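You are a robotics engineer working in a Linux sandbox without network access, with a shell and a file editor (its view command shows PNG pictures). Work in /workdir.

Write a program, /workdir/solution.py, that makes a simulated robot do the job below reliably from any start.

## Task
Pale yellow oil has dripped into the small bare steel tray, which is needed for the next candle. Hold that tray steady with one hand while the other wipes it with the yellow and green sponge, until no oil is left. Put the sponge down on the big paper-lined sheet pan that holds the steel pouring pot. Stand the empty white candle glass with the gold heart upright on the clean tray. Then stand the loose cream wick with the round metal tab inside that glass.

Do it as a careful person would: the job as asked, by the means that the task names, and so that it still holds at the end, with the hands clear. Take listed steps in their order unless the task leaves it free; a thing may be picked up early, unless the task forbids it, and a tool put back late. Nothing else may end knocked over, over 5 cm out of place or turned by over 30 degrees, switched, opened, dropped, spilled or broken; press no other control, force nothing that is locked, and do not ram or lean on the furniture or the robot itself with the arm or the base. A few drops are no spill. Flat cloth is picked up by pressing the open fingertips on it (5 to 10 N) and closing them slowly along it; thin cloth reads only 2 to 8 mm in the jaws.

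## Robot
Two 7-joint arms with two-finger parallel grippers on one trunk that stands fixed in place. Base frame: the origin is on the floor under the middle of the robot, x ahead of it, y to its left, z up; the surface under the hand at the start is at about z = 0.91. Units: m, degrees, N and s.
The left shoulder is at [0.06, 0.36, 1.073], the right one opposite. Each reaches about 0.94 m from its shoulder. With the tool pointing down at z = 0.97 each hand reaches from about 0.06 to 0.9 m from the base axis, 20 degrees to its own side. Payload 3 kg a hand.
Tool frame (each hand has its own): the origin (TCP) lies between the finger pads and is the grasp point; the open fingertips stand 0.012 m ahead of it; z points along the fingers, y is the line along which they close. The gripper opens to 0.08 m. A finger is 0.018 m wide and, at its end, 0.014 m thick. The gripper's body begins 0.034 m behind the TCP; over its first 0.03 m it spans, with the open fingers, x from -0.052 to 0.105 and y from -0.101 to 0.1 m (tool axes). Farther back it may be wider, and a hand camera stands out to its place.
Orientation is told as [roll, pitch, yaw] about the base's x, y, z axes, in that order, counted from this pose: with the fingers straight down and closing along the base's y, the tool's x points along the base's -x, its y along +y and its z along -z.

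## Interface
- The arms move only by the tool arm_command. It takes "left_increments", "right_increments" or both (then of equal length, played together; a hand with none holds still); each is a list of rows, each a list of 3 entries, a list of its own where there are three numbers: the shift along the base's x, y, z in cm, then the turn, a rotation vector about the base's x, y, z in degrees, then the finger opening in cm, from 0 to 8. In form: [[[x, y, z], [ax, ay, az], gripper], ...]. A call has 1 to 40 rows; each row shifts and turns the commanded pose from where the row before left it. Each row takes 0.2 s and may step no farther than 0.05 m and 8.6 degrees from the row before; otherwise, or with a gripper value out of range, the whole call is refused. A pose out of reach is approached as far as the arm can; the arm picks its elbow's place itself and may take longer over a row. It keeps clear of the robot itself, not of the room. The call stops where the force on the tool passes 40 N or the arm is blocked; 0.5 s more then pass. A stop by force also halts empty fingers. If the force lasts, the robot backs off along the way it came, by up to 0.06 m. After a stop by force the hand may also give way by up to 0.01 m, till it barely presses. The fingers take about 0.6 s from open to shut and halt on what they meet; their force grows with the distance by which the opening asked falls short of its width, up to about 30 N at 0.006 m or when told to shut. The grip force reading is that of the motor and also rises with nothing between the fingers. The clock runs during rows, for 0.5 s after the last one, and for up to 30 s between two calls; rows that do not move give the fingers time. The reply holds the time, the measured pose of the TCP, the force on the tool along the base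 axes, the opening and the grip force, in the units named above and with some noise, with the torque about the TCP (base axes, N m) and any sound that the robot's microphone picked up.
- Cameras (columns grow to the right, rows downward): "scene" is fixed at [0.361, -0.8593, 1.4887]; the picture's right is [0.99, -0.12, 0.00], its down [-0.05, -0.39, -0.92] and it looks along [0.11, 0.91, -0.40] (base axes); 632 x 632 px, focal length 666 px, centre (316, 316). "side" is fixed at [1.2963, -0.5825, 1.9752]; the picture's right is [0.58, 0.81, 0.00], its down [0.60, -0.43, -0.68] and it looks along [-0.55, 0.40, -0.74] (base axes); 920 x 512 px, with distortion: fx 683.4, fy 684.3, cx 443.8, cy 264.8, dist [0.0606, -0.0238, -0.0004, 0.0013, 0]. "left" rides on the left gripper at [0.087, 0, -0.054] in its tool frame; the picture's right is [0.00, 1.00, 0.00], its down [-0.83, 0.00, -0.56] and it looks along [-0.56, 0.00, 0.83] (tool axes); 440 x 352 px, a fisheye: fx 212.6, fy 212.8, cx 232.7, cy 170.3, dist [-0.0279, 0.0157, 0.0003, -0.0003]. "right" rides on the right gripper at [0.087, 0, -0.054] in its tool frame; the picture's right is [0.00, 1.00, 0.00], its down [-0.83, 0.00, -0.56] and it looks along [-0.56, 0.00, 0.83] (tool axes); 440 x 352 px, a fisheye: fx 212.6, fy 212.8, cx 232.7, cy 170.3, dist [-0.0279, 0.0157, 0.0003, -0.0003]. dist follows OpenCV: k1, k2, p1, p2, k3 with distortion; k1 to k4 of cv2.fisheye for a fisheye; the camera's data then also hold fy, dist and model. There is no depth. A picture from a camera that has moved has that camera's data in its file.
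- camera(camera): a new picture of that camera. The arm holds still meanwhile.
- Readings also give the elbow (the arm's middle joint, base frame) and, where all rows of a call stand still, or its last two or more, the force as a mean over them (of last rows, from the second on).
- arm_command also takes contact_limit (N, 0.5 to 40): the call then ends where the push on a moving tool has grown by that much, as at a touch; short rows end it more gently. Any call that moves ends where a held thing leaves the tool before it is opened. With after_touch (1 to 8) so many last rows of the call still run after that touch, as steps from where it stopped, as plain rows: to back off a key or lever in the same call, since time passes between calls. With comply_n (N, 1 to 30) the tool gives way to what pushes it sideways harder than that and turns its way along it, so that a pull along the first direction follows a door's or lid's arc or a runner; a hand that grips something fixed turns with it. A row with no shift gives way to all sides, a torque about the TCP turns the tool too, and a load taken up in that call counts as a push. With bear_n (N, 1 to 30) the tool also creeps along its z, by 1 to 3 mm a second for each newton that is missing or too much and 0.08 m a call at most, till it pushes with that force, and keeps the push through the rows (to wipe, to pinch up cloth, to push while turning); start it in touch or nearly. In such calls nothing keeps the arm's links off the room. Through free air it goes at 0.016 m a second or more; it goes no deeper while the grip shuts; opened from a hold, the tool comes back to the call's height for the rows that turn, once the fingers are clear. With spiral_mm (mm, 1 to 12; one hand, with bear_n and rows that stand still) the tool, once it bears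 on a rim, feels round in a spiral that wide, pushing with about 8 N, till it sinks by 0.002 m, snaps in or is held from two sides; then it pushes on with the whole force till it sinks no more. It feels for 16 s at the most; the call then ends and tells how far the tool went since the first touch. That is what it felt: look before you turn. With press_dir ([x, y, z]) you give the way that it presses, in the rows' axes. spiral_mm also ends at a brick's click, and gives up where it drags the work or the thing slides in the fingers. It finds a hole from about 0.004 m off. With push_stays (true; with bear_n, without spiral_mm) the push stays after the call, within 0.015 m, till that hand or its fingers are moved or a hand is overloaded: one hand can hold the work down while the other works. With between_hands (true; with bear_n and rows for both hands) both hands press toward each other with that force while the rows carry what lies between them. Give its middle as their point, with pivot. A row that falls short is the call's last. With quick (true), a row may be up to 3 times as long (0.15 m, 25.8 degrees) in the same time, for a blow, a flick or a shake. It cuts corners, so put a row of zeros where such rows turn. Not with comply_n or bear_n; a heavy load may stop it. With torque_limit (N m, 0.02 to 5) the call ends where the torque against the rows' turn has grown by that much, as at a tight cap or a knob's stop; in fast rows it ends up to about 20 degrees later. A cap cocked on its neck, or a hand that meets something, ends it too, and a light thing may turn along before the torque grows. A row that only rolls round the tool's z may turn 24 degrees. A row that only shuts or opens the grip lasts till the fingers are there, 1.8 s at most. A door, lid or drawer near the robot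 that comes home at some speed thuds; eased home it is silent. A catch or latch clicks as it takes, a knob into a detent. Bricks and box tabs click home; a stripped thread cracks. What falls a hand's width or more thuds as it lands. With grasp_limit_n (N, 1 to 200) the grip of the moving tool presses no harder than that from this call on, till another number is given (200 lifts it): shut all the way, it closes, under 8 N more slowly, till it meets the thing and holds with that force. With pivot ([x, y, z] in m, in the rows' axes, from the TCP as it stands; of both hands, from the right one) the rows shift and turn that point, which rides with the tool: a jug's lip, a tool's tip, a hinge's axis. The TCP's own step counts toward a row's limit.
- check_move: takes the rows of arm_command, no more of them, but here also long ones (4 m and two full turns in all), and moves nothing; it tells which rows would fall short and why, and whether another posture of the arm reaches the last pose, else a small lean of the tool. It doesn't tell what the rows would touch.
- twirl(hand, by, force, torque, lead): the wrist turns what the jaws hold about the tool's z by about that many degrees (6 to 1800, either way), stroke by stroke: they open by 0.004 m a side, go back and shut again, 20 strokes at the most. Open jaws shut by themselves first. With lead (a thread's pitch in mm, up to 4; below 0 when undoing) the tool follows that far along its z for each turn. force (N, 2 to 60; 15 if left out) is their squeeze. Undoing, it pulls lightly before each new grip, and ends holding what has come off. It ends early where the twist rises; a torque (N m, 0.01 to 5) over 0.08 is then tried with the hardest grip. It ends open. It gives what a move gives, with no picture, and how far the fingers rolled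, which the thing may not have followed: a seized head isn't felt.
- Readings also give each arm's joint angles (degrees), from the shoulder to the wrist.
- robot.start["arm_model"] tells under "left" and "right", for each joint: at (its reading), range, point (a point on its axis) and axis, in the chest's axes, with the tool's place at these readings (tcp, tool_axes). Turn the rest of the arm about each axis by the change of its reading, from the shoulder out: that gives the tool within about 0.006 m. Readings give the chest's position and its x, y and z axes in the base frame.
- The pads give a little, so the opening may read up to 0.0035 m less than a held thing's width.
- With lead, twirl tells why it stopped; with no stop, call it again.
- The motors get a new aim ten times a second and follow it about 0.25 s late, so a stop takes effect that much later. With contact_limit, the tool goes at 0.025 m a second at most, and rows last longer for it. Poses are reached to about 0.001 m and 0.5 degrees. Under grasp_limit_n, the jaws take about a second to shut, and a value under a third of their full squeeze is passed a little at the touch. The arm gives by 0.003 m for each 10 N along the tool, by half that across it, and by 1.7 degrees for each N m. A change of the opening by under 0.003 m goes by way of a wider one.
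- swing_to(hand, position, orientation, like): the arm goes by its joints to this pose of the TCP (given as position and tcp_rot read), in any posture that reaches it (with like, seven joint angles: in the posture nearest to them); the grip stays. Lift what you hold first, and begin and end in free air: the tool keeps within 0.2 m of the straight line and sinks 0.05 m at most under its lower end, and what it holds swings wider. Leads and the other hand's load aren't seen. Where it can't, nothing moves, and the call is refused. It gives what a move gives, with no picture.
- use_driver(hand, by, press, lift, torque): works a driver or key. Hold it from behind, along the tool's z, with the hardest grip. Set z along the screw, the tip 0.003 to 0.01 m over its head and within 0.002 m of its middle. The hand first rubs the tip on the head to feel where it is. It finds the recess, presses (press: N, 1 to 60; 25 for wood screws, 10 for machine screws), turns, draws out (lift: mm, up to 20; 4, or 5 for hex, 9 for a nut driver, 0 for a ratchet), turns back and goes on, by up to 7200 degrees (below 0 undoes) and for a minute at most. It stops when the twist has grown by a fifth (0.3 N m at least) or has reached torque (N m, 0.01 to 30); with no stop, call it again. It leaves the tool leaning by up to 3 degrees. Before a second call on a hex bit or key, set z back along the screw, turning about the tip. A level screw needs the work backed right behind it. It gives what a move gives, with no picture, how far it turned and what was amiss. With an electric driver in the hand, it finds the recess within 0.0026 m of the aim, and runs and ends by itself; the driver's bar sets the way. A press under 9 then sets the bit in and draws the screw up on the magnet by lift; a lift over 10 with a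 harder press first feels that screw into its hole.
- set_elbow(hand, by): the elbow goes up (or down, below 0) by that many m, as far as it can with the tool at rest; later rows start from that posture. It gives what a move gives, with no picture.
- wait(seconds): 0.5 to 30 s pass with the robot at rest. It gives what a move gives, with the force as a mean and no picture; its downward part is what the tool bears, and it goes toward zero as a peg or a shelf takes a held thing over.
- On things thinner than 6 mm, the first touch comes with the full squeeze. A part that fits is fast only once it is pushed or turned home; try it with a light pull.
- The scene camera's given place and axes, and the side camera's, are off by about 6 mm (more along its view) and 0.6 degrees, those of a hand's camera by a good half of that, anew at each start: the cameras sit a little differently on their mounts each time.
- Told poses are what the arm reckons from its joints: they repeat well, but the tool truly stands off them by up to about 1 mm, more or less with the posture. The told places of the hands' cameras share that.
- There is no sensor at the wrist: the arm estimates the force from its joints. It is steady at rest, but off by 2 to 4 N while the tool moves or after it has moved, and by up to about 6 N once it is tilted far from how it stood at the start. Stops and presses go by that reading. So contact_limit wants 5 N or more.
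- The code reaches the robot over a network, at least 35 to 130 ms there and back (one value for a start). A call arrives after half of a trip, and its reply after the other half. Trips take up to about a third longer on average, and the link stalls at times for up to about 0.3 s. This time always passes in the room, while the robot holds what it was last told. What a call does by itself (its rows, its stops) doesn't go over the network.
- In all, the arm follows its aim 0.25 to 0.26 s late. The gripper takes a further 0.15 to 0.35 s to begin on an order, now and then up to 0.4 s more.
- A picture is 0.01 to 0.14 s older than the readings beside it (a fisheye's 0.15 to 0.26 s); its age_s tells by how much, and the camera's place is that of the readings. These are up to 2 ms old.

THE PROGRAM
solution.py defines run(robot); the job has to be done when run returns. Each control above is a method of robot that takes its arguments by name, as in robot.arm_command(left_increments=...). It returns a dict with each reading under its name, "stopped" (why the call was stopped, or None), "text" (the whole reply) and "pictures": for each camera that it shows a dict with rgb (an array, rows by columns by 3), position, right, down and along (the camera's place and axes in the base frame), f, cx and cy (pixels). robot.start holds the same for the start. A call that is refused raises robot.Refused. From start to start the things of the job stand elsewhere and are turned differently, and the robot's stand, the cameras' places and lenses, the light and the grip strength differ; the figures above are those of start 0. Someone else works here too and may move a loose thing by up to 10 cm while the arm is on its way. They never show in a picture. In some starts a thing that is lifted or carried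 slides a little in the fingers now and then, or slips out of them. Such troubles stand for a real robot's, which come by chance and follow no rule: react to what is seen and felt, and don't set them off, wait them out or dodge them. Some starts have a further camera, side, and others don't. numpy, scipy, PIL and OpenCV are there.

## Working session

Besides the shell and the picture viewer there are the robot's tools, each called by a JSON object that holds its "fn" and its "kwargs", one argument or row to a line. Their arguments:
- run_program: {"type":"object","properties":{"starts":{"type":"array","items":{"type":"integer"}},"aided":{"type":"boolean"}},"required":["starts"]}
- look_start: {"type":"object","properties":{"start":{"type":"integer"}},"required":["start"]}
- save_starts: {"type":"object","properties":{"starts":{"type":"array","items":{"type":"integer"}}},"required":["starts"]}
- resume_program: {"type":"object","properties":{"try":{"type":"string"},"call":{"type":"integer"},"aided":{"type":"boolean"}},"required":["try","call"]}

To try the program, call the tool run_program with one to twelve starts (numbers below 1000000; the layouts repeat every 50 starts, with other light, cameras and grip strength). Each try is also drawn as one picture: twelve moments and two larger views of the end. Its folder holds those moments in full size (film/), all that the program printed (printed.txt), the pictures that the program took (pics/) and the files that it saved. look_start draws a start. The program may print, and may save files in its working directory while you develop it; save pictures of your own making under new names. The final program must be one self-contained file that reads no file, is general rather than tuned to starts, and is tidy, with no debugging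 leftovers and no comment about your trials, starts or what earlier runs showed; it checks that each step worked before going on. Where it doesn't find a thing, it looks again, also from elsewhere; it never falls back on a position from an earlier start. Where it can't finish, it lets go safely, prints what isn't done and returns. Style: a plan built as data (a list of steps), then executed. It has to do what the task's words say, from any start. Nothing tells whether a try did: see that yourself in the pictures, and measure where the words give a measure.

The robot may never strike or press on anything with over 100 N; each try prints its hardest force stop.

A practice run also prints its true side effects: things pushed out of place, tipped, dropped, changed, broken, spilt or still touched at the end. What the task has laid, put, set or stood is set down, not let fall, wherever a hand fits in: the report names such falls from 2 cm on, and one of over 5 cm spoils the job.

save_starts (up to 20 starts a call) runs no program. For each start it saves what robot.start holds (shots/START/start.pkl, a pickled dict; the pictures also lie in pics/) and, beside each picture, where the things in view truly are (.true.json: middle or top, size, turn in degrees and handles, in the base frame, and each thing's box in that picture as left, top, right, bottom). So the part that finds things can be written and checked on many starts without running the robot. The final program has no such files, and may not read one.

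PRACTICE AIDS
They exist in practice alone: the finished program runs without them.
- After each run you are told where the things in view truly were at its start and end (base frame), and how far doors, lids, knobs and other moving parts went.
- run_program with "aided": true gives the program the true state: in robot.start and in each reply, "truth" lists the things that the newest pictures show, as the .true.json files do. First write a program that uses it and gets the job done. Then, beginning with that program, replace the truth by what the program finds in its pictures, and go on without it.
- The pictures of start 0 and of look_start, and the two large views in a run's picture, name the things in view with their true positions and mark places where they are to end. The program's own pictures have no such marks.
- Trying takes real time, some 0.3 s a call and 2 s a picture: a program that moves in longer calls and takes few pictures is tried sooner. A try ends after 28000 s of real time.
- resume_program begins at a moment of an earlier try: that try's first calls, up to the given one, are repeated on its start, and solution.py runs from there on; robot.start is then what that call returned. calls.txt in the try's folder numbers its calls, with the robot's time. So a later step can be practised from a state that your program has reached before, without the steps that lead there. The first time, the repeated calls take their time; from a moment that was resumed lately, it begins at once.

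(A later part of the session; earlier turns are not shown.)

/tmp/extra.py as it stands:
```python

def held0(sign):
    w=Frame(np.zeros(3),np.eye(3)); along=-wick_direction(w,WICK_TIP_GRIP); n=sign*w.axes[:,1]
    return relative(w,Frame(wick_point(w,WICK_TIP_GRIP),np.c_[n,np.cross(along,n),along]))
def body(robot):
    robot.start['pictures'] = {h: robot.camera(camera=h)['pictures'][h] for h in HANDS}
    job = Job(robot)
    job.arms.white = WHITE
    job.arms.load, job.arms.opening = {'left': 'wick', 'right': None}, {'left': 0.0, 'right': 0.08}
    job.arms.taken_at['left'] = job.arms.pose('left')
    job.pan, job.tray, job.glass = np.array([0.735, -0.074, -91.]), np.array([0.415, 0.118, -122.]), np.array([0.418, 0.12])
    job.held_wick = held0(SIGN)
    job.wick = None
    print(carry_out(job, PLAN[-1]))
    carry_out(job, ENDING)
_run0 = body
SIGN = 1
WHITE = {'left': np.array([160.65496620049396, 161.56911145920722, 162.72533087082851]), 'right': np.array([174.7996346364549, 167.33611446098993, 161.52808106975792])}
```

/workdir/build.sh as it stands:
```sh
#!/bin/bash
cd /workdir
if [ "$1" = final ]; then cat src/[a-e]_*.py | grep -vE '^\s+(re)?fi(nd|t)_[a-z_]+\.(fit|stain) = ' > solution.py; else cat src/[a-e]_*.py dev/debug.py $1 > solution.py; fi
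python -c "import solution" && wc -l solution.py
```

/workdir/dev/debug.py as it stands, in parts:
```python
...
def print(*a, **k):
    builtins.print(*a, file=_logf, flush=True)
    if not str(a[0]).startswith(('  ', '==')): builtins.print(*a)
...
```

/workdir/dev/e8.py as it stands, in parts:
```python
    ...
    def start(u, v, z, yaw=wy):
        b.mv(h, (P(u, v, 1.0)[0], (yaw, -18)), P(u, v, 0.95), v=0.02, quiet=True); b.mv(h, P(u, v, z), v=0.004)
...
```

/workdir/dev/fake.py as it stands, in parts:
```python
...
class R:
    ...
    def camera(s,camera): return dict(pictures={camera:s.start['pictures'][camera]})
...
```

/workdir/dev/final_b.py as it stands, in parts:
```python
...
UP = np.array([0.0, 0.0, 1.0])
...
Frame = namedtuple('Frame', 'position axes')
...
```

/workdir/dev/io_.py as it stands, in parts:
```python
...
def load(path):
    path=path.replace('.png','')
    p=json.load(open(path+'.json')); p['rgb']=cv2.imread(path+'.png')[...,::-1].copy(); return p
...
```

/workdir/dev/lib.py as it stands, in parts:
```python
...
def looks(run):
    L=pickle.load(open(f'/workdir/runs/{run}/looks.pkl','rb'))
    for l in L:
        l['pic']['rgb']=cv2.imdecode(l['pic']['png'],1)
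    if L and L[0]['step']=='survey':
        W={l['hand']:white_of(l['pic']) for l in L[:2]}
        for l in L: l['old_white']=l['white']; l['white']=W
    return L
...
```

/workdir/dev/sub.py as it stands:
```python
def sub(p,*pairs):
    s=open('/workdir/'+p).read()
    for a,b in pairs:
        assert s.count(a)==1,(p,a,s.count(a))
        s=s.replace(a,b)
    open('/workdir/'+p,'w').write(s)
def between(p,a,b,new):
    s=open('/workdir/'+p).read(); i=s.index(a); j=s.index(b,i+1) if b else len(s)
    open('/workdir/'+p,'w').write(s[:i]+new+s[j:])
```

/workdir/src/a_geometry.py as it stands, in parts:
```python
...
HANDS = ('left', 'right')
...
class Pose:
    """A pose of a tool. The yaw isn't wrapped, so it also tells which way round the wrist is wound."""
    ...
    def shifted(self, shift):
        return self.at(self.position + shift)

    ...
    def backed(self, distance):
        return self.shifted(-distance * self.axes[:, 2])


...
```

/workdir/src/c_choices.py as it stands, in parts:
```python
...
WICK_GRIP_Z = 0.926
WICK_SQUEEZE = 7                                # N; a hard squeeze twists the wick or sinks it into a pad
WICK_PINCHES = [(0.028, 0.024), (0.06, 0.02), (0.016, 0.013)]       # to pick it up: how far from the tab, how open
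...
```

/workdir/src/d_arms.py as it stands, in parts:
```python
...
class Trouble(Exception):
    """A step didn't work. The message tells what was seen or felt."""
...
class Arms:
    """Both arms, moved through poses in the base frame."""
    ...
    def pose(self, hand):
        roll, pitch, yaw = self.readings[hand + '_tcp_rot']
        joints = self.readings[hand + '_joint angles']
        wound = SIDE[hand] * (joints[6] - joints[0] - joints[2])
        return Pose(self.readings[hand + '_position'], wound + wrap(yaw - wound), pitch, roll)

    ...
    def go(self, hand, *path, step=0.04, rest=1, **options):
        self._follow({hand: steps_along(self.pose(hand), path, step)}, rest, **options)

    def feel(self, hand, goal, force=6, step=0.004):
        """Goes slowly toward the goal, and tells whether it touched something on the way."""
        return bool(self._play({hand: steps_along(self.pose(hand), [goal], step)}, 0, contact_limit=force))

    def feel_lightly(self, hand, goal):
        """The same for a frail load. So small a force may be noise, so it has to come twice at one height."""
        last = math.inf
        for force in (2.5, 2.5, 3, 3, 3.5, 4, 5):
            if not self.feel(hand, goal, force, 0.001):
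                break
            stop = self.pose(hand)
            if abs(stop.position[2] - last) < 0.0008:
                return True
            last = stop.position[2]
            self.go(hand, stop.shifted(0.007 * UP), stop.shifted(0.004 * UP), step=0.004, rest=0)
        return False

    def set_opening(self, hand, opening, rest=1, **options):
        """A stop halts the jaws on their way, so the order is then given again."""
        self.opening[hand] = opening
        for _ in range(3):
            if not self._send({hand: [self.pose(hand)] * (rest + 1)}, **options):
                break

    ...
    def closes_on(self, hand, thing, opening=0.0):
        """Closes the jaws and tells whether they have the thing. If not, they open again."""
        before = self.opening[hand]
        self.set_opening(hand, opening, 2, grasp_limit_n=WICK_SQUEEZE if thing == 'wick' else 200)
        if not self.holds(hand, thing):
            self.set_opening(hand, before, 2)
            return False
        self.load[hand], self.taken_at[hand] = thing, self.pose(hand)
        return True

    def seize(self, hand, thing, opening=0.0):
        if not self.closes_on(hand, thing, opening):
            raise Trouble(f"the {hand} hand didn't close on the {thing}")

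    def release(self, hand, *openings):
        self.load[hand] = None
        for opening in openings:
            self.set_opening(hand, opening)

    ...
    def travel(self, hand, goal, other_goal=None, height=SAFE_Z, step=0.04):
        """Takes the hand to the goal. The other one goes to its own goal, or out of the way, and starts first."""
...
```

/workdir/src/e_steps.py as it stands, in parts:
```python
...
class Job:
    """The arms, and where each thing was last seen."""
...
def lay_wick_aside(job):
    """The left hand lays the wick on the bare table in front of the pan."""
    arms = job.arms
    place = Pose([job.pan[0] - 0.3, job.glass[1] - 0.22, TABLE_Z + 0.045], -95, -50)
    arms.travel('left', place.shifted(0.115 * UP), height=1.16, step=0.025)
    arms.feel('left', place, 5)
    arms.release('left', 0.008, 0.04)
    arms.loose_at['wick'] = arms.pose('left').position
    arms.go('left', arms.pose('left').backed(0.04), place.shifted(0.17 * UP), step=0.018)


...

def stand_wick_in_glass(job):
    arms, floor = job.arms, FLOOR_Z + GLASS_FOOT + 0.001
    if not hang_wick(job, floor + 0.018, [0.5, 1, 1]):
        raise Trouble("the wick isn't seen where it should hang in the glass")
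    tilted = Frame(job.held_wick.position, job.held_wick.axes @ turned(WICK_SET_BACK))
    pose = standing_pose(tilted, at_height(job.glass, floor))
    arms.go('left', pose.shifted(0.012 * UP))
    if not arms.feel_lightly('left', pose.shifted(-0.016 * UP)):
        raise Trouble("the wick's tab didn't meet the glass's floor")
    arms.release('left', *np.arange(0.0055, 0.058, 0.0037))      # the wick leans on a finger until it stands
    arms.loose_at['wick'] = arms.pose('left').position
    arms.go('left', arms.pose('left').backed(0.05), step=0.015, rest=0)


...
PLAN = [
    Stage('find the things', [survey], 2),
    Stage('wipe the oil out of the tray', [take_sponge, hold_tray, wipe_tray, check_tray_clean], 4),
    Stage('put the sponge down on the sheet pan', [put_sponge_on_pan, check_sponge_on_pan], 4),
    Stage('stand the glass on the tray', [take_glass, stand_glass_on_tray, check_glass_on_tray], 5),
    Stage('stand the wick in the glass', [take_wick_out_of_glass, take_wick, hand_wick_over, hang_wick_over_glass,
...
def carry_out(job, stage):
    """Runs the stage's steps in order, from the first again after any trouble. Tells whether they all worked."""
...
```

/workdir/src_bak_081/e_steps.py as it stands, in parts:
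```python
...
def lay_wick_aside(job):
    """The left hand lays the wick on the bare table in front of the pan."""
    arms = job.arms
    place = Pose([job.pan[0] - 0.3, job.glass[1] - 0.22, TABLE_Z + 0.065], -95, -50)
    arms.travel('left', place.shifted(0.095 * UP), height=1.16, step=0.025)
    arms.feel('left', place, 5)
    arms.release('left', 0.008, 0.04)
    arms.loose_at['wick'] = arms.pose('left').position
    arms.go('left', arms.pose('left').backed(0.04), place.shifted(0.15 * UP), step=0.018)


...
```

{"fn": "resume_program", "kwargs": {
  "try": "081_start704",
  "call": 72,
  "aided": true
}}

```text
start 704: the program ran to its end; ended at 126 s after 7 calls; force stops 0; side effects: none; picture: runs/086_start704/film.png
truly, at the start (base frame, m): sponge middle [0.465, -0.134, 0.926]; drip tray middle [0.415, 0.118, 0.915], turned -122.0 degrees; front sheet pan top [0.735, -0.074, 0.912], turned -91.0 degrees; candle glass middle [0.716, -0.009, 0.956], turned -91.0 degrees; drip tray top [0.418, 0.116, 0.912], turned -122.0 degrees; tabbed wick middle [0.749, -0.077, 0.918], turned -91.0 degrees; kitchen scale tare button middle [0.594, 0.465, 0.929], slid to -0.0 (shut 0.0, open 0.002); candle glass middle [0.718, 0.093, 0.956], turned -91.0 degrees; kitchen scale middle [0.68, 0.52, 0.919], turned -90.0 degrees
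truly, at the end (base frame, m): sponge middle [0.644, -0.145, 0.929]; drip tray middle [0.415, 0.118, 0.915], turned -122.0 degrees; front sheet pan top [0.735, -0.074, 0.912], turned -91.0 degrees; candle glass middle [0.418, 0.12, 0.957], turned -82.0 degrees; drip tray top [0.418, 0.116, 0.912], turned -122.0 degrees; tabbed wick middle [0.526, -0.051, 0.917], turned 158.0 degrees; curled label strip middle [0.632, 0.031, 0.927], turned -91.0 degrees; sheet pan middle [0.735, -0.074, 0.923], turned -91.0 degrees; stirring stick middle [0.738, -0.185, 0.914], turned 2.0 degrees; parchment liner middle [0.744, -0.074, 0.914], its own corners [[0.59, 0.136, 0.913], [0.586, -0.282, 0.913], [0.889, -0.263, 0.932], [0.893, 0.111, 0.93]], 100% lying open; candle glass middle [0.718, 0.093, 0.956], turned -91.0 degrees; stirring stick middle [0.741, -0.244, 0.914], turned -3.0 degrees; pouring pot middle [0.819, 0.03, 0.972], turned 89.0 degrees; beaker middle [0.834, -0.186, 0.947], turned 95.0 degrees; beaker middle [0.839, -0.243, 0.947], turned 95.0 degrees; label drawer middle [0.487, 0.28, 0.829], slid to 0.0 (shut 0.0, open 0.3)
truly, parts that move: kitchen scale tare button slides from 0 (shut) to 2 (open) mm: -0 at the start, -0 to -0 on the way, -0 at the end; label drawer slides from 0 (shut) to 300 (open) mm: 0 at the start, 0 to 0 on the way, 0 at the end
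0  L 1.6/3.4 R 1.4/5.9 | L 1.9/4.5 R 30.2/0.1 | 1.9 | L 1.9/4.4 R 30.2/0.1 | [([0.491, -0.078, 1.083], 50, -6.0)] | L 1.9/4.9 R 0.0/6.5 | L 40.0/0.0 R 0.0/6.4
LOST
```

```bash
cd /workdir; cp dev/final_candidate_081.py solution.py; awk '{printf "%s:%s:%s ", $1,$2,substr($4,1,1)} END{print ""}' runs/081_start47/calls.txt | cut -c1-2000; ls runs/081_start47/pics/*.png | xargs -n1 basename | tr '\n' ' '; echo; grep -n "shut in" runs/079_start38/log.txt;  awk '{printf "%s:%s:%s ", $1,$2,substr($4,1,1)} END{print ""}' runs/079_start38/calls.txt | cut -c600-2000
```

```text
1:2.9:a 2:3.0:c 3:3.1:c 4:7.5:a 5:7.6:c 6:8.6:a 7:10.6:a 8:12.2:a 9:13.1:a 10:16.3:a 11:16.3:c 12:17.7:a 13:17.8:c 14:19.2:a 15:21.2:a 16:22.9:a 17:25.9:a 18:27.9:a 19:30.8:a 20:32.6:a 21:35.8:a 22:38.4:a 23:40.3:a 24:43.3:a 25:45.8:a 26:47.8:a 27:49.1:a 28:51.6:a 29:51.7:c 30:53.1:a 31:53.2:c 32:58.8:a 33:58.8:c 34:61.6:a 35:61.7:c 36:66.6:a 37:66.6:c 38:68.1:a 39:70.5:a 40:71.6:a 41:72.6:a 42:73.6:a 43:75.7:a 44:75.8:c 45:77.4:a 46:77.5:c 47:78.8:a 48:81.5:a 49:82.9:a 50:82.9:c 51:84.3:a 52:84.4:c 53:89.2:a 54:90.1:a 55:91.9:a 56:92.0:c 57:95.2:a 58:96.4:a 59:97.6:a 60:99.8:a 61:99.8:c 62:101.0:a 63:101.0:c 64:103.5:a 65:103.6:c 66:105.0:a 67:107.9:a 68:108.7:a 69:111.0:a 70:112.2:a 71:115.7:a 72:117.1:a 73:117.1:c 74:118.5:a 75:118.6:c 76:121.0:a 77:125.1:a 78:126.9:a 79:128.6:a 80:131.7:a 81:133.5:a 82:133.5:c 83:134.8:a 84:134.8:c 85:136.1:a 86:136.1:c 87:137.9:a 88:138.0:c 89:139.5:a 90:141.2:a 91:141.3:c 92:142.5:a 93:146.4:a 94:147.6:a 95:152.1:a 96:153.2:a 97:154.9:a 98:157.3:a 99:159.0:a 100:159.1:c 101:160.9:a 102:161.0:c 103:162.4:a 104:164.2:a 105:164.3:c 106:165.5:a 107:169.7:a 108:170.9:a 109:172.2:a 110:173.5:a 111:175.2:a 112:176.7:a 113:177.9:a 114:179.1:a 115:180.3:a 116:181.6:a 117:182.8:a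 118:183.8:a 119:185.0:a 120:186.3:a 121:187.4:a 122:188.7:a 123:190.0:a 124:191.2:a 125:192.5:a 126:193.7:a 127:195.1:a 128:197.8:a 129:197.9:c 130:199.3:a 131:199.3:c 132:204.9:a 
000_left.png 000_right.png 000_scene.png 000_side.png 002_left.png 003_right.png 006_right.png 013_left.png 015_left.png 037_left.png 039_left.png 042_left.png 044_left.png 047_right.png 055_right.png 058_right.png 063_right.png 065_right.png 070_left.png 076_right.png 079_left.png 081_right.png 091_left.png 093_left.png 102_left.png 104_left.png 106_left.png 108_right.png 112_left.png 123_left.png 125_right.png 128_left.png 155_left.png 158_left.png 
65:     73.1 r shut in 1.4 s [0.7337, -0.043, 0.9771] w 0.0051 23.8
88:    102.7 r shut in 2.9 s [0.6957, -0.0779, 0.9272] w 0.0016 8.0
97:    116.3 l shut in 3.4 s [0.5014, -0.0342, 1.1202] w 0.0011 20.5
.1:a 63:99.0:a 64:99.8:a 65:102.7:a 66:103.9:a 67:107.5:a 68:108.9:a 69:109.0:c 70:110.4:a 71:110.5:c 72:112.9:a 73:116.3:a 74:118.2:a 75:119.4:a 76:122.8:a 77:124.6:a 78:124.7:c 79:126.0:a 80:126.1:c 81:127.3:a 82:127.4:c 83:129.3:a 84:129.4:c 85:130.9:a 86:132.7:a 87:132.8:c 88:134.0:a 89:138.7:a 90:139.9:a 91:142.2:a 92:143.4:a 93:145.2:a 94:146.4:a 95:148.3:a 96:149.6:a 97:150.9:a 98:152.2:a 99:153.6:a 100:154.6:a 101:155.9:a 102:157.2:a 103:158.5:a 104:159.8:a 105:161.1:a 106:162.4:a 107:163.4:a 108:164.7:a 109:166.0:a 110:167.2:a 111:168.6:a 112:171.6:a 113:171.7:c 114:173.1:a 115:173.2:c 116:178.1:a 
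```

```bash
cd /workdir; cat src/a_geometry.py > solution.py; cat src/b_view.py src/c_choices.py src/d_arms.py >> solution.py; cat >> solution.py <<'E'
FORCE = 4
def T(r): return [(t['centre'], t.get('tilt'), t.get('yaw')) for t in r.get('truth') or [] if t['name'] == 'tabbed wick']
def W(r): return 'L %.1f/%.1f R %.1f/%.1f' % (1000*r['left_grip_width'], r['left_finger_force'], 1000*r['right_grip_width'], r['right_finger_force'])
def run(robot):
    robot.start['pictures'] = {h: robot.camera(camera='left')['pictures']['left'] for h in HANDS[:1]}
    robot.start['pictures'] = {h: list(robot.start['pictures'].values())[0] for h in HANDS}
    a = Arms(robot); a.opening = {'left': 0.04, 'right': 0.0}
    def say(tag, look=False): print(tag, a.readings['time_s'], W(a.readings), T(robot.camera(camera='left')) if look else '')
    def wait(s): a.readings = robot.wait(seconds=s)
    a.set_opening('left', 0.0, 2, grasp_limit_n=FORCE); say('shut', True)
    a.release('right', 0.03); say('open')
    a.go('right', a.pose('right').backed(0.05), step=0.017, rest=0); say('back', True)
    a.opening['right'] = 0.08
    a.travel('left', Pose([0.44, 0.06, 1.17], -40, 0, 10), Pose([0.42, -0.2, 1.1], 85, -50), height=1.17, step=0.025); say('up', True)
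    wait(4); say('wait', True)
    a.set_opening('left', 0.0, 2, grasp_limit_n=7); say('7N')
    wait(4); say('wait', True)
    a.go('left', a.pose('left').shifted([0.03, 0.05, 0]), step=0.018); wait(3); say('moved', True)
E
python -c "import solution"
```

```text
(no output)
```

{"fn": "resume_program", "kwargs": {
  "try": "081_start704",
  "call": 72,
  "aided": true
}}

```text
start 704: the program ran to its end; ended at 135 s after 16 calls; force stops 0; side effects: wick a1 is still touched; wick a1 does not stay where it was left; picture: runs/087_start704/film.png
truly, at the start (base frame, m): sponge middle [0.465, -0.134, 0.926]; drip tray middle [0.415, 0.118, 0.915], turned -122.0 degrees; front sheet pan top [0.735, -0.074, 0.912], turned -91.0 degrees; candle glass middle [0.716, -0.009, 0.956], turned -91.0 degrees; drip tray top [0.418, 0.116, 0.912], turned -122.0 degrees; tabbed wick middle [0.749, -0.077, 0.918], turned -91.0 degrees; kitchen scale tare button middle [0.594, 0.465, 0.929], slid to -0.0 (shut 0.0, open 0.002); candle glass middle [0.718, 0.093, 0.956], turned -91.0 degrees; kitchen scale middle [0.68, 0.52, 0.919], turned -90.0 degrees
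truly, at the end (base frame, m): sponge middle [0.644, -0.145, 0.929]; drip tray middle [0.415, 0.118, 0.915], turned -122.0 degrees; front sheet pan top [0.735, -0.074, 0.912], turned -91.0 degrees; candle glass middle [0.418, 0.12, 0.957], turned -82.0 degrees; drip tray top [0.418, 0.116, 0.912], turned -122.0 degrees; tabbed wick middle [0.47, 0.112, 1.105], turned 65.0 degrees; curled label strip middle [0.632, 0.031, 0.927], turned -91.0 degrees; candle glass middle [0.718, 0.093, 0.956], turned -91.0 degrees; stirring stick middle [0.738, -0.185, 0.914], turned 2.0 degrees; stirring stick middle [0.741, -0.244, 0.914], turned -3.0 degrees; label drawer middle [0.487, 0.28, 0.829], slid to 0.0 (shut 0.0, open 0.3); sheet pan middle [0.735, -0.074, 0.923], turned -91.0 degrees; parchment liner middle [0.744, -0.074, 0.914], its own corners [[0.59, 0.136, 0.913], [0.586, -0.282, 0.913], [0.889, -0.263, 0.932], [0.893, 0.111, 0.93]], 100% lying open; pouring pot middle [0.819, 0.03, 0.972], turned 89.0 degrees; beaker middle [0.834, -0.186, 0.947], turned 95.0 degrees; kitchen scale tare button middle [0.594, 0.465, 0.929], slid to -0.0 (shut 0.0, open 0.002)
truly, parts that move: kitchen scale tare button slides from 0 (shut) to 2 (open) mm: -0 at the start, -0 to -0 on the way, -0 at the end; label drawer slides from 0 (shut) to 300 (open) mm: 0 at the start, 0 to 0 on the way, 0 at the end
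shut 114.0 L 1.6/5.1 R 1.4/5.5 [([0.487, -0.079, 1.084], 51, -6.0)]
open 115.2 L 1.9/5.9 R 30.2/0.1 
back 116.3 L 1.9/6.4 R 30.2/0.0 [([0.49, -0.079, 1.084], 51, -6.0)]
up 120.0 L 1.9/6.1 R 79.7/0.1 [([0.439, 0.061, 1.11], 3, 64.0)]
wait 124.6 L 1.9/6.2 R 79.7/0.1 [([0.439, 0.061, 1.108], 3, 64.0)]
7N 125.5 L 1.9/5.6 R 79.7/0.0 
wait 130.1 L 1.9/5.8 R 79.7/0.1 [([0.439, 0.062, 1.106], 3, 64.0)]
moved 135.2 L 1.9/6.7 R 79.7/0.1 [([0.47, 0.112, 1.105], 3, 65.0)]
```

{"fn": "resume_program", "kwargs": {
  "try": "081_start47",
  "call": 76,
  "aided": true
}}

```text
start 47: the program ran to its end; ended at 147 s after 16 calls; force stops 0; side effects: wick a1 is still touched; picture: runs/088_start47/film.png
truly, at the start (base frame, m): sponge middle [0.513, -0.153, 0.926]; drip tray middle [0.464, 0.066, 0.915], turned -19.0 degrees; front sheet pan top [0.785, -0.124, 0.912], turned -91.0 degrees; candle glass middle [0.766, -0.059, 0.956], turned -91.0 degrees; drip tray top [0.465, 0.069, 0.912], turned -19.0 degrees; tabbed wick middle [0.799, -0.127, 0.918], turned -91.0 degrees; kitchen scale tare button middle [0.644, 0.415, 0.929], slid to -0.0 (shut 0.0, open 0.002); candle glass middle [0.768, 0.043, 0.956], turned -91.0 degrees; kitchen scale middle [0.73, 0.47, 0.919], turned -90.0 degrees; curled label strip middle [0.682, -0.019, 0.927], turned -91.0 degrees; pouring pot middle [0.869, -0.02, 0.972], turned 89.0 degrees
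truly, at the end (base frame, m): sponge middle [0.698, -0.197, 0.929]; drip tray middle [0.464, 0.066, 0.915], turned -19.0 degrees; front sheet pan top [0.785, -0.124, 0.912], turned -91.0 degrees; candle glass middle [0.466, 0.065, 0.957], turned -71.0 degrees; drip tray top [0.465, 0.069, 0.912], turned -19.0 degrees; tabbed wick middle [0.469, 0.112, 1.133], turned 53.0 degrees; curled label strip middle [0.682, -0.023, 0.927], turned -91.0 degrees; candle glass middle [0.768, 0.043, 0.956], turned -91.0 degrees; stirring stick middle [0.788, -0.242, 0.914], turned -2.0 degrees; sheet pan middle [0.785, -0.124, 0.923], turned -91.0 degrees; parchment liner middle [0.793, -0.124, 0.914], its own corners [[0.64, 0.087, 0.913], [0.635, -0.331, 0.913], [0.939, -0.313, 0.932], [0.943, 0.061, 0.93]], 100% lying open; stirring stick middle [0.79, -0.294, 0.914], turned -3.0 degrees; kitchen scale tare button middle [0.644, 0.415, 0.929], slid to -0.0 (shut 0.0, open 0.002)
truly, parts that move: kitchen scale tare button slides from 0 (shut) to 2 (open) mm: -0 at the start, -0 to -0 on the way, -0 at the end; thermometer key slides from 0 (shut) to 2 (open) mm: -0 at the start, -0 to -0 on the way, -0 at the end; label drawer slides from 0 (shut) to 300 (open) mm: 0 at the start, 0 to 0 on the way, 0 at the end; tool drawer slides from 0 (shut) to 300 (open) mm: 0 at the start, 0 to 0 on the way, 0 at the end
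shut 125.2 L 0.8/42.9 R 1.4/20.9 [([0.489, -0.076, 1.085], 52, -10.0)]
open 126.5 L 2.0/4.2 R 30.2/0.0 
back 127.6 L 2.0/4.2 R 30.2/0.0 [([0.491, -0.076, 1.084], 51, -9.0)]
up 131.0 L 2.0/4.5 R 80.1/0.0 [([0.44, 0.06, 1.112], 2, 53.0)]
wait 135.6 L 2.0/3.7 R 80.1/0.0 [([0.44, 0.06, 1.111], 2, 53.0)]
7N 137.2 L 3.6/10.2 R 80.1/0.0 
wait 141.7 L 3.6/10.1 R 80.1/0.1 [([0.442, 0.066, 1.126], 16, 53.0)]
moved 146.9 L 2.8/6.5 R 80.1/0.0 [([0.469, 0.112, 1.133], 13, 53.0)]
```

{"fn": "resume_program", "kwargs": {
  "try": "079_start38",
  "call": 72,
  "aided": true
}}

```text
start 38: the program ran to its end; ended at 139 s after 16 calls; force stops 0; side effects: wick a1 is still touched; wick a1 does not stay where it was left; picture: runs/089_start38/film.png
truly, at the start (base frame, m): sponge middle [0.349, -0.045, 0.926]; drip tray middle [0.42, 0.13, 0.915], turned -90.0 degrees; front sheet pan top [0.735, -0.074, 0.912], turned -91.0 degrees; candle glass middle [0.716, -0.009, 0.956], turned -91.0 degrees; drip tray top [0.423, 0.13, 0.912], turned -90.0 degrees; tabbed wick middle [0.749, -0.077, 0.918], turned -91.0 degrees; stirring stick middle [0.74, -0.244, 0.914], turned -3.0 degrees; stirring stick middle [0.738, -0.193, 0.914], turned -2.0 degrees; sheet pan middle [0.735, -0.074, 0.923], turned -91.0 degrees; beaker middle [0.834, -0.186, 0.947], turned 95.0 degrees; beaker middle [0.838, -0.243, 0.947], turned 95.0 degrees; parchment liner middle [0.743, -0.074, 0.914], its own corners [[0.59, 0.137, 0.913], [0.585, -0.281, 0.913], [0.889, -0.263, 0.932], [0.893, 0.111, 0.93]], 100% lying open; curled label strip middle [0.632, 0.031, 0.927], turned -91.0 degrees; candle glass middle [0.718, 0.093, 0.956], turned -91.0 degrees
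truly, at the end (base frame, m): sponge middle [0.647, -0.144, 0.929]; drip tray middle [0.421, 0.13, 0.915], turned -90.0 degrees; front sheet pan top [0.735, -0.074, 0.912], turned -91.0 degrees; candle glass middle [0.421, 0.13, 0.957], turned -66.0 degrees; drip tray top [0.424, 0.13, 0.912], turned -90.0 degrees; tabbed wick middle [0.468, 0.111, 1.11], turned 46.0 degrees; curled label strip middle [0.632, 0.031, 0.927], turned -91.0 degrees; candle glass middle [0.718, 0.093, 0.956], turned -91.0 degrees; stirring stick middle [0.738, -0.193, 0.914], turned -2.0 degrees; stirring stick middle [0.74, -0.244, 0.914], turned -3.0 degrees; sheet pan middle [0.735, -0.074, 0.923], turned -91.0 degrees; parchment liner middle [0.743, -0.074, 0.914], its own corners [[0.59, 0.137, 0.913], [0.585, -0.281, 0.913], [0.889, -0.263, 0.932], [0.893, 0.111, 0.93]], 100% lying open; pouring pot middle [0.819, 0.03, 0.972], turned 89.0 degrees; beaker middle [0.834, -0.186, 0.947], turned 95.0 degrees; kitchen scale tare button middle [0.594, 0.465, 0.929], slid to -0.0 (shut 0.0, open 0.002); beaker middle [0.838, -0.243, 0.947], turned 95.0 degrees
truly, parts that move: kitchen scale tare button slides from 0 (shut) to 2 (open) mm: -0 at the start, -0 to -0 on the way, -0 at the end; thermometer key slides from 0 (shut) to 2 (open) mm: -0 at the start, -0 to -0 on the way, -0 at the end
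shut 116.4 L 2.1/3.8 R 1.2/6.6 [([0.489, -0.074, 1.088], 52, -15.0)]
open 117.7 L 1.9/3.6 R 30.1/0.1 
back 118.9 L 1.9/3.8 R 30.1/0.0 [([0.492, -0.073, 1.088], 51, -17.0)]
up 122.4 L 1.9/3.6 R 80.0/0.0 [([0.438, 0.06, 1.116], 2, 47.0)]
wait 127.1 L 1.9/3.9 R 80.0/0.1 [([0.438, 0.06, 1.115], 2, 47.0)]
7N 128.7 L 1.9/7.1 R 80.0/0.1 
wait 133.3 L 1.9/7.0 R 80.0/0.1 [([0.438, 0.06, 1.112], 2, 46.0)]
moved 138.5 L 1.8/6.9 R 80.0/0.1 [([0.468, 0.11, 1.11], 2, 46.0)]
```

```bash
cd /workdir; cp solution.py dev/x_light.py; cp dev/final_candidate_081.py solution.py
```

```text
(no output)
```

```bash
cd /workdir/dev; python3 - <<'E'
from sub import *
sub('src/e_steps.py',
("TABLE_Z + 0.045], -95, -50)\n    arms.travel('left', place.shifted(0.115 * UP)","TABLE_Z + 0.065], -95, -50)\n    arms.travel('left', place.shifted(0.095 * UP)"),
("place.shifted(0.17 * UP), step=0.018)","place.shifted(0.15 * UP), step=0.018)"))
sub('src/c_choices.py',
("WICK_SQUEEZE = 7                                # N;","WICK_SQUEEZE = {'left': 4, 'right': 7}          # N;"))
sub('src/d_arms.py',("WICK_SQUEEZE if thing","WICK_SQUEEZE[hand] if thing"))
E
python3 - <<'E'
from lib import *
L=looks('079_start38'); l=[x for x in L if x['step']=='hang_wick_over_glass'][0]
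def lit(x):
    if x is None: return 'None'
    if isinstance(x,tuple): return 'Frame(%s, %s)'%(lit(x[0]),lit(x[1]))
    return 'np.array(%r)'%np.asarray(x).tolist()
open('/tmp/extra.py','w').write('''
def body(robot):
    p = robot.camera(camera='left')['pictures']['left']
    robot.start['pictures'] = {h: p for h in HANDS}
    job = Job(robot); arms = job.arms
    arms.white = {%s}
    arms.load, arms.opening = {'left': None, 'right': 'wick'}, {'left': 0.04, 'right': 0.0}
%s
    arms.seize('left', 'wick')
    arms.release('right', 0.03)
    arms.go('right', arms.pose('right').backed(0.05), step=0.017, rest=0)
    arms.opening['right'] = 0.08
    print(carry_out(job, PLAN[-1]._replace(tries=1)))
_run0 = body
'''%(', '.join('%r: %s'%(h,lit(w)) for h,w in l['white'].items()),'\n'.join('    job.%s = %s'%(n,lit(x)) for n,x in l['job'].items())))
E
cd ..; ./build.sh /tmp/extra.py; diff <(cat src_bak_081/[a-e]_*.py) <(cat src/[a-e]_*.py)
```

```text
1594 solution.py
640c640
< WICK_SQUEEZE = 7                                # N; a hard squeeze twists the wick or sinks it into a pad
---
> WICK_SQUEEZE = {'left': 4, 'right': 7}          # N; a hard squeeze twists the wick or sinks it into a pad
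642a643
> WICK_ASKEW = 0.0023                             # the jaws read wider than this when it lies askew between them
913c914
<         self.set_opening(hand, opening, 2, grasp_limit_n=WICK_SQUEEZE if thing == 'wick' else 200)
---
>         self.set_opening(hand, opening, 2, grasp_limit_n=WICK_SQUEEZE[hand] if thing == 'wick' else 200)
1414c1415,1420
<     if not hang_wick(job, height, [3, 2, 3], [15, 12, 10]):
---
>     hangs_well = hang_wick(job, height, [3, 2, 3], [15, 12, 10])
>     if hangs_well:
>         arms.go('right', aside.at(at_height(job.glass, 1.07) - [0, 0.12, 0]))
>         hangs_well = sees_held_wick(job, arms.look('right'), [4, 0.3, 12]) or arms.width('left') < WICK_ASKEW
>         arms.go('right', aside, rest=0)
>     if not hangs_well:
1417,1419d1422
<     arms.go('right', aside.at(at_height(job.glass, 1.07) - [0, 0.12, 0]))
<     sees_held_wick(job, arms.look('right'), [4, 0.3, 12])
<     arms.go('right', aside, rest=0)
```

{"fn": "resume_program", "kwargs": {
  "try": "079_start38",
  "call": 72,
  "aided": true
}}

```text
start 38: the program ran to its end; ended at 155 s after 27 calls; force stops 0; side effects: wick a1 is still touched; wick a1 does not stay where it was left; picture: runs/090_start38/film.png
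truly, at the start (base frame, m): sponge middle [0.349, -0.045, 0.926]; drip tray middle [0.42, 0.13, 0.915], turned -90.0 degrees; front sheet pan top [0.735, -0.074, 0.912], turned -91.0 degrees; candle glass middle [0.716, -0.009, 0.956], turned -91.0 degrees; drip tray top [0.423, 0.13, 0.912], turned -90.0 degrees; tabbed wick middle [0.749, -0.077, 0.918], turned -91.0 degrees; stirring stick middle [0.74, -0.244, 0.914], turned -3.0 degrees; stirring stick middle [0.738, -0.193, 0.914], turned -2.0 degrees; sheet pan middle [0.735, -0.074, 0.923], turned -91.0 degrees; beaker middle [0.834, -0.186, 0.947], turned 95.0 degrees; beaker middle [0.838, -0.243, 0.947], turned 95.0 degrees; parchment liner middle [0.743, -0.074, 0.914], its own corners [[0.59, 0.137, 0.913], [0.585, -0.281, 0.913], [0.889, -0.263, 0.932], [0.893, 0.111, 0.93]], 100% lying open; curled label strip middle [0.632, 0.031, 0.927], turned -91.0 degrees; candle glass middle [0.718, 0.093, 0.956], turned -91.0 degrees
truly, at the end (base frame, m): sponge middle [0.647, -0.144, 0.929]; drip tray middle [0.421, 0.13, 0.915], turned -90.0 degrees; front sheet pan top [0.735, -0.074, 0.912], turned -91.0 degrees; candle glass middle [0.421, 0.128, 0.957], turned -66.0 degrees; drip tray top [0.424, 0.13, 0.912], turned -90.0 degrees; tabbed wick middle [0.422, 0.125, 1.009], turned 54.0 degrees; curled label strip middle [0.632, 0.031, 0.927], turned -91.0 degrees; candle glass middle [0.718, 0.093, 0.956], turned -91.0 degrees; sheet pan middle [0.735, -0.074, 0.923], turned -91.0 degrees; stirring stick middle [0.738, -0.193, 0.914], turned -2.0 degrees; parchment liner middle [0.743, -0.074, 0.914], its own corners [[0.59, 0.137, 0.913], [0.585, -0.281, 0.913], [0.889, -0.263, 0.932], [0.893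, 0.111, 0.93]], 100% lying open; stirring stick middle [0.74, -0.244, 0.914], turned -3.0 degrees; kitchen scale tare button middle [0.594, 0.465, 0.929], slid to -0.0 (shut 0.0, open 0.002); pouring pot middle [0.819, 0.03, 0.972], turned 89.0 degrees; beaker middle [0.834, -0.186, 0.947], turned 95.0 degrees
truly, parts that move: kitchen scale tare button slides from 0 (shut) to 2 (open) mm: -0 at the start, -0 to -0 on the way, -0 at the end
stand the wick in the glass: the wick's tab didn't meet the glass's floor
False
END t 155.4
```

```bash
cd /workdir; ./build.sh final; cut -c1-230 $(ls -d runs/*_start38 | tail -1)/log.txt; ls runs | sed 's/.*start//' | sort -n | uniq | tr '\n' ' '
```

```text
1492 solution.py
    116.4 l shut in 3.5 s [0.5022, -0.0339, 1.1208] w 0.0021 3.8
    119.0 r n3 [0.4648, -0.1513, 1.0949] [63.0, -45.0, 0.0] e0.7 F [-1.4, 1.9, 1.3] w 0.0301 0.1 q [26, -28, -3, 153, 57, 30, -84]   
== take_wick_out_of_glass t=119.0 sp[0.647, -0.144, 0.929] y0.945 t tr[0.421, 0.13, 0.915] y-90.0 t0 gl[0.421, 0.13, 0.957] y-66.0 t0 wi[0.492, -0.073, 1.088] y-17.0 t51 gl[0.718, 0.093, 0.956] y-91.0 t0
== take_wick t=119.0 sp[0.647, -0.144, 0.929] y0.945 t tr[0.421, 0.13, 0.915] y-90.0 t0 gl[0.421, 0.13, 0.957] y-66.0 t0 wi[0.492, -0.073, 1.088] y-17.0 t51 gl[0.718, 0.093, 0.956] y-91.0 t0
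== hand_wick_over t=119.0 sp[0.647, -0.144, 0.929] y0.945 t tr[0.421, 0.13, 0.915] y-90.0 t0 gl[0.421, 0.13, 0.957] y-66.0 t0 wi[0.492, -0.073, 1.088] y-17.0 t51 gl[0.718, 0.093, 0.956] y-91.0 t0
== hang_wick_over_glass t=119.0 sp[0.647, -0.144, 0.929] y0.945 t tr[0.421, 0.13, 0.915] y-90.0 t0 gl[0.421, 0.13, 0.957] y-66.0 t0 wi[0.492, -0.073, 1.088] y-17.0 t51 gl[0.718, 0.093, 0.956] y-91.0 t0
    122.4 l n13 [0.4255, 0.0572, 1.1591] [-40.0, 0.0, 10.0] e1.2 F [-0.4, -0.5, 0.3] w 0.0019 3.6 q [47, -15, -3, 122, -11, 73, 7]   
    122.4 r n7 [0.4211, -0.1393, 1.1007] [85.0, -50.0, -0.0] e0.7 F [-1.0, -0.4, 2.1] w 0.08 0.0 q [31, -32, -12, 154, 55, 47, -100]   
    124.2 l n5 [0.4256, 0.1373, 1.1601] [-33.0, -0.0, 10.0] e0.4 F [-0.7, -1.0, 0.5] w 0.0019 4.0 q [44, -23, -7, 130, -13, 74, 8]   
  > refit_wick [0] z[-0.003, -0.034, 0.999] fit [0.44, -3.74, -1.85, 1.06, 1.15, -1.66, -2.16]  T[([0.424, 0.137, 1.106], 2)]
  > find_glass [0] [0.4224, 0.1278] fit [0.85, -0.29] 
    126.2 r n4 [0.4223, 0.0077, 1.0698] [85.0, -50.0, -0.0] e0.2 F [-0.9, 0.0, 3.0] w 0.08 0.1 q [44, -14, -2, 143, 74, 32, -103]   
  > refit_wick [1] z[0.008, -0.041, 0.999] fit [0.33, 1.53, -1.71, -0.02, 0.73, -0.03, 6.23]  T[([0.424, 0.137, 1.105], 2)]
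    127.8 r n4 [0.4211, -0.1393, 1.0992] [85.0, -50.0, 1.0] e0.8 F [-0.8, 1.3, 1.2] w 0.08 0.1 q [31, -31, -12, 154, 55, 48, -101]   
== stand_wick_in_glass t=127.8 sp[0.647, -0.144, 0.929] y0.945 t tr[0.421, 0.13, 0.915] y-90.0 t0 gl[0.421, 0.13, 0.957] y-66.0 t0 wi[0.425, 0.137, 1.105] y54.0 t2 gl[0.718, 0.093, 0.956] y-91.0 t0
    129.6 l n5 [0.4259, 0.1349, 1.0815] [-32.0, -2.0, 8.0] e0.6 F [0.2, -0.4, 0.7] w 0.0018 3.7 q [43, -21, -8, 140, -13, 61, 10]   
  > refit_wick [2] z[-0.002, -0.013, 1.0] fit [0.53, -3.63, -2.19, 2.21, -0.02, -0.76, 0.2]  T[([0.425, 0.133, 1.026], 3)]
  > find_glass [2] [0.4231, 0.1258] fit [0.87, -0.27] 
    131.0 l n1 [0.4228, 0.1244, 1.0751] [-33.0, -2.0, 12.0] e0.4 F [0.5, -0.8, -0.1] w 0.0019 3.5 q [43, -20, -6, 140, -16, 60, 13]   
    132.6 l n28 [0.4228, 0.1242, 1.0711] [-33.0, -2.0, 12.0] e23.9 F [0.2, -0.1, 1.4] w 0.0019 3.5 q [43, -20, -6, 140, -16, 60, 13] ['contact_limit'] stopped in row 5 (left hand): touch, as far along as the tool got 
    133.8 l n3 [0.4226, 0.1243, 1.0758] [-33.0, -2.0, 12.0] e0.7 F [-1.7, -0.7, -0.9] w 0.0019 3.5 q [43, -20, -6, 140, -15, 60, 13]   
    135.8 l n29 [0.4228, 0.1241, 1.0696] [-33.0, -2.0, 12.0] e22.4 F [0.2, -1.4, 1.0] w 0.0019 3.0 q [43, -20, -6, 140, -16, 59, 13] ['contact_limit'] stopped in row 7 (left hand): touch, as far along as the tool got 
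    137.0 l n3 [0.4227, 0.1243, 1.0741] [-33.0, -2.0, 12.0] e0.5 F [1.0, -0.2, 0.3] w 0.0019 3.6 q [43, -20, -5, 140, -15, 60, 13]   
    138.7 l n27 [0.4228, 0.1241, 1.0709] [-32.0, -2.0, 12.0] e23.7 F [-1.3, -1.8, -0.2] w 0.0019 3.3 q [43, -20, -5, 140, -15, 60, 13] ['contact_limit'] stopped in row 6 (left hand): touch, as far along as the tool got 
    139.9 l n3 [0.4228, 0.124, 1.0743] [-32.0, -2.0, 12.0] e0.6 F [-1.3, 0.4, -0.4] w 0.0019 3.6 q [43, -20, -5, 140, -15, 60, 13]   
    143.5 l n28 [0.4222, 0.1241, 1.0618] [-33.0, -2.0, 12.0] e14.6 F [-0.4, 0.8, 0.3] w 0.0019 4.2 q [43, -19, -5, 141, -16, 58, 13] ['contact_limit'] stopped in row 15 (left hand): touch, as far along as the tool got 
    144.7 l n3 [0.4223, 0.1243, 1.0656] [-33.0, -2.0, 12.0] e0.3 F [-1.0, -0.2, -0.2] w 0.0019 3.2 q [43, -19, -5, 140, -15, 59, 13]   
    146.9 l n19 [0.4221, 0.1244, 1.0605] [-33.0, -2.0, 12.0] e13.3 F [-0.4, -0.9, 1.3] w 0.0019 3.6 q [43, -19, -5, 141, -16, 58, 13] ['contact_limit'] stopped in row 8 (left hand): touch, as far along as the tool got 
    148.1 l n3 [0.4221, 0.1244, 1.0651] [-33.0, -2.0, 12.0] e0.6 F [-0.5, -0.2, -1.2] w 0.0019 3.7 q [43, -19, -5, 141, -15, 59, 13]   
    150.7 l n18 [0.4223, 0.1239, 1.0579] [-33.0, -2.0, 12.0] e10.7 F [-1.9, -0.3, 0.4] w 0.0019 3.7 q [42, -19, -5, 141, -16, 58, 13] ['contact_limit'] stopped in row 10 (left hand): touch, as far along as the tool got 
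    152.1 l n3 [0.4226, 0.1244, 1.0617] [-33.0, -2.0, 12.0] e0.6 F [-2.0, -0.9, -0.2] w 0.0019 3.6 q [42, -19, -5, 141, -15, 58, 13]   
    154.2 l n15 [0.4226, 0.1242, 1.0569] [-33.0, -2.0, 12.0] e9.7 F [-2.3, -0.6, 1.8] w 0.0019 3.3 q [42, -19, -5, 141, -16, 57, 13] ['contact_limit'] stopped in row 8 (left hand): touch, as far along as the tool got 
    155.4 l n3 [0.4226, 0.1242, 1.0613] [-33.0, -2.0, 12.0] e0.4 F [-1.4, 0.2, -0.9] w 0.0019 3.4 q [42, -19, -5, 141, -16, 58, 13]   
stand the wick in the glass: the wick's tab didn't meet the glass's floor
False
END t 155.4
0 1 2 3 4 5 6 7 8 9 10 11 12 13 14 15 16 17 18 19 20 21 22 23 24 25 26 27 28 29 30 31 32 33 34 35 36 37 38 39 40 41 42 43 44 45 46 47 48 49 51 54 58 61 62 66 70 74 80 84 103 104 108 116 121 125 127 133 134 152 156 164 206 209 211 213 215 217 219 222 226 228 231 235 303 308 311 312 317 320 324 328 329 335 402 416 430 433 704 711 718 724 729 733 
```

```bash
cd /workdir/dev; python3 - <<'E'
from sub import *
sub('src/d_arms.py',
('''    def feel_lightly(self, hand, goal):
        """The same for a frail load. So small a force may be noise, so it has to come twice at one height."""
        last = math.inf
        for force in (2.5, 2.5, 3, 3, 3.5, 4, 5):
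            if not self.feel(hand, goal, force, 0.001):
                break
            stop = self.pose(hand)
            if abs(stop.position[2] - last) < 0.0008:
                return True
            last = stop.position[2]
            self.go(hand, stop.shifted(0.007 * UP), stop.shifted(0.004 * UP), step=0.004, rest=0)
        return False
''','''    def lower_lightly(self, hand, goal):
        """Lowers a frail load until it touches. A small force may be noise, so it has to come twice at one height."""
        last = math.inf
        for force in (2.5, 2.5, 3, 3, 3.5, 4):
            if not self.feel(hand, goal, force, 0.001) or abs(self.pose(hand).position[2] - last) < 0.0008:
                return
            stop = self.pose(hand)
            last = stop.position[2]
            self.go(hand, stop.shifted(0.007 * UP), stop.shifted(0.004 * UP), step=0.004, rest=0)
        self.feel(hand, goal, 5, 0.001)
'''))
sub('src/e_steps.py',
('''def stand_wick_in_glass(job):
''','''def stand_wick_in_glass(job):
    """The way down is a little too long: the tab's touch ends it, or else the wick slides up in the light grip."""
'''),
('''    if not arms.feel_lightly('left', pose.shifted(-0.016 * UP)):
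        raise Trouble("the wick's tab didn't meet the glass's floor")
''','''    arms.lower_lightly('left', pose.shifted(-0.014 * UP))
'''))
E
cd ..; ./build.sh final; grep -n "feel_lightly\|lower_lightly" solution.py; awk 'length>120' solution.py; python -m pyflakes solution.py 2>/dev/null; cp solution.py dev/final_candidate_091.py; cp -r src src_bak_091
```

```text
1490 solution.py
882:    def lower_lightly(self, hand, goal):
1425:    arms.lower_lightly('left', pose.shifted(-0.014 * UP))
```

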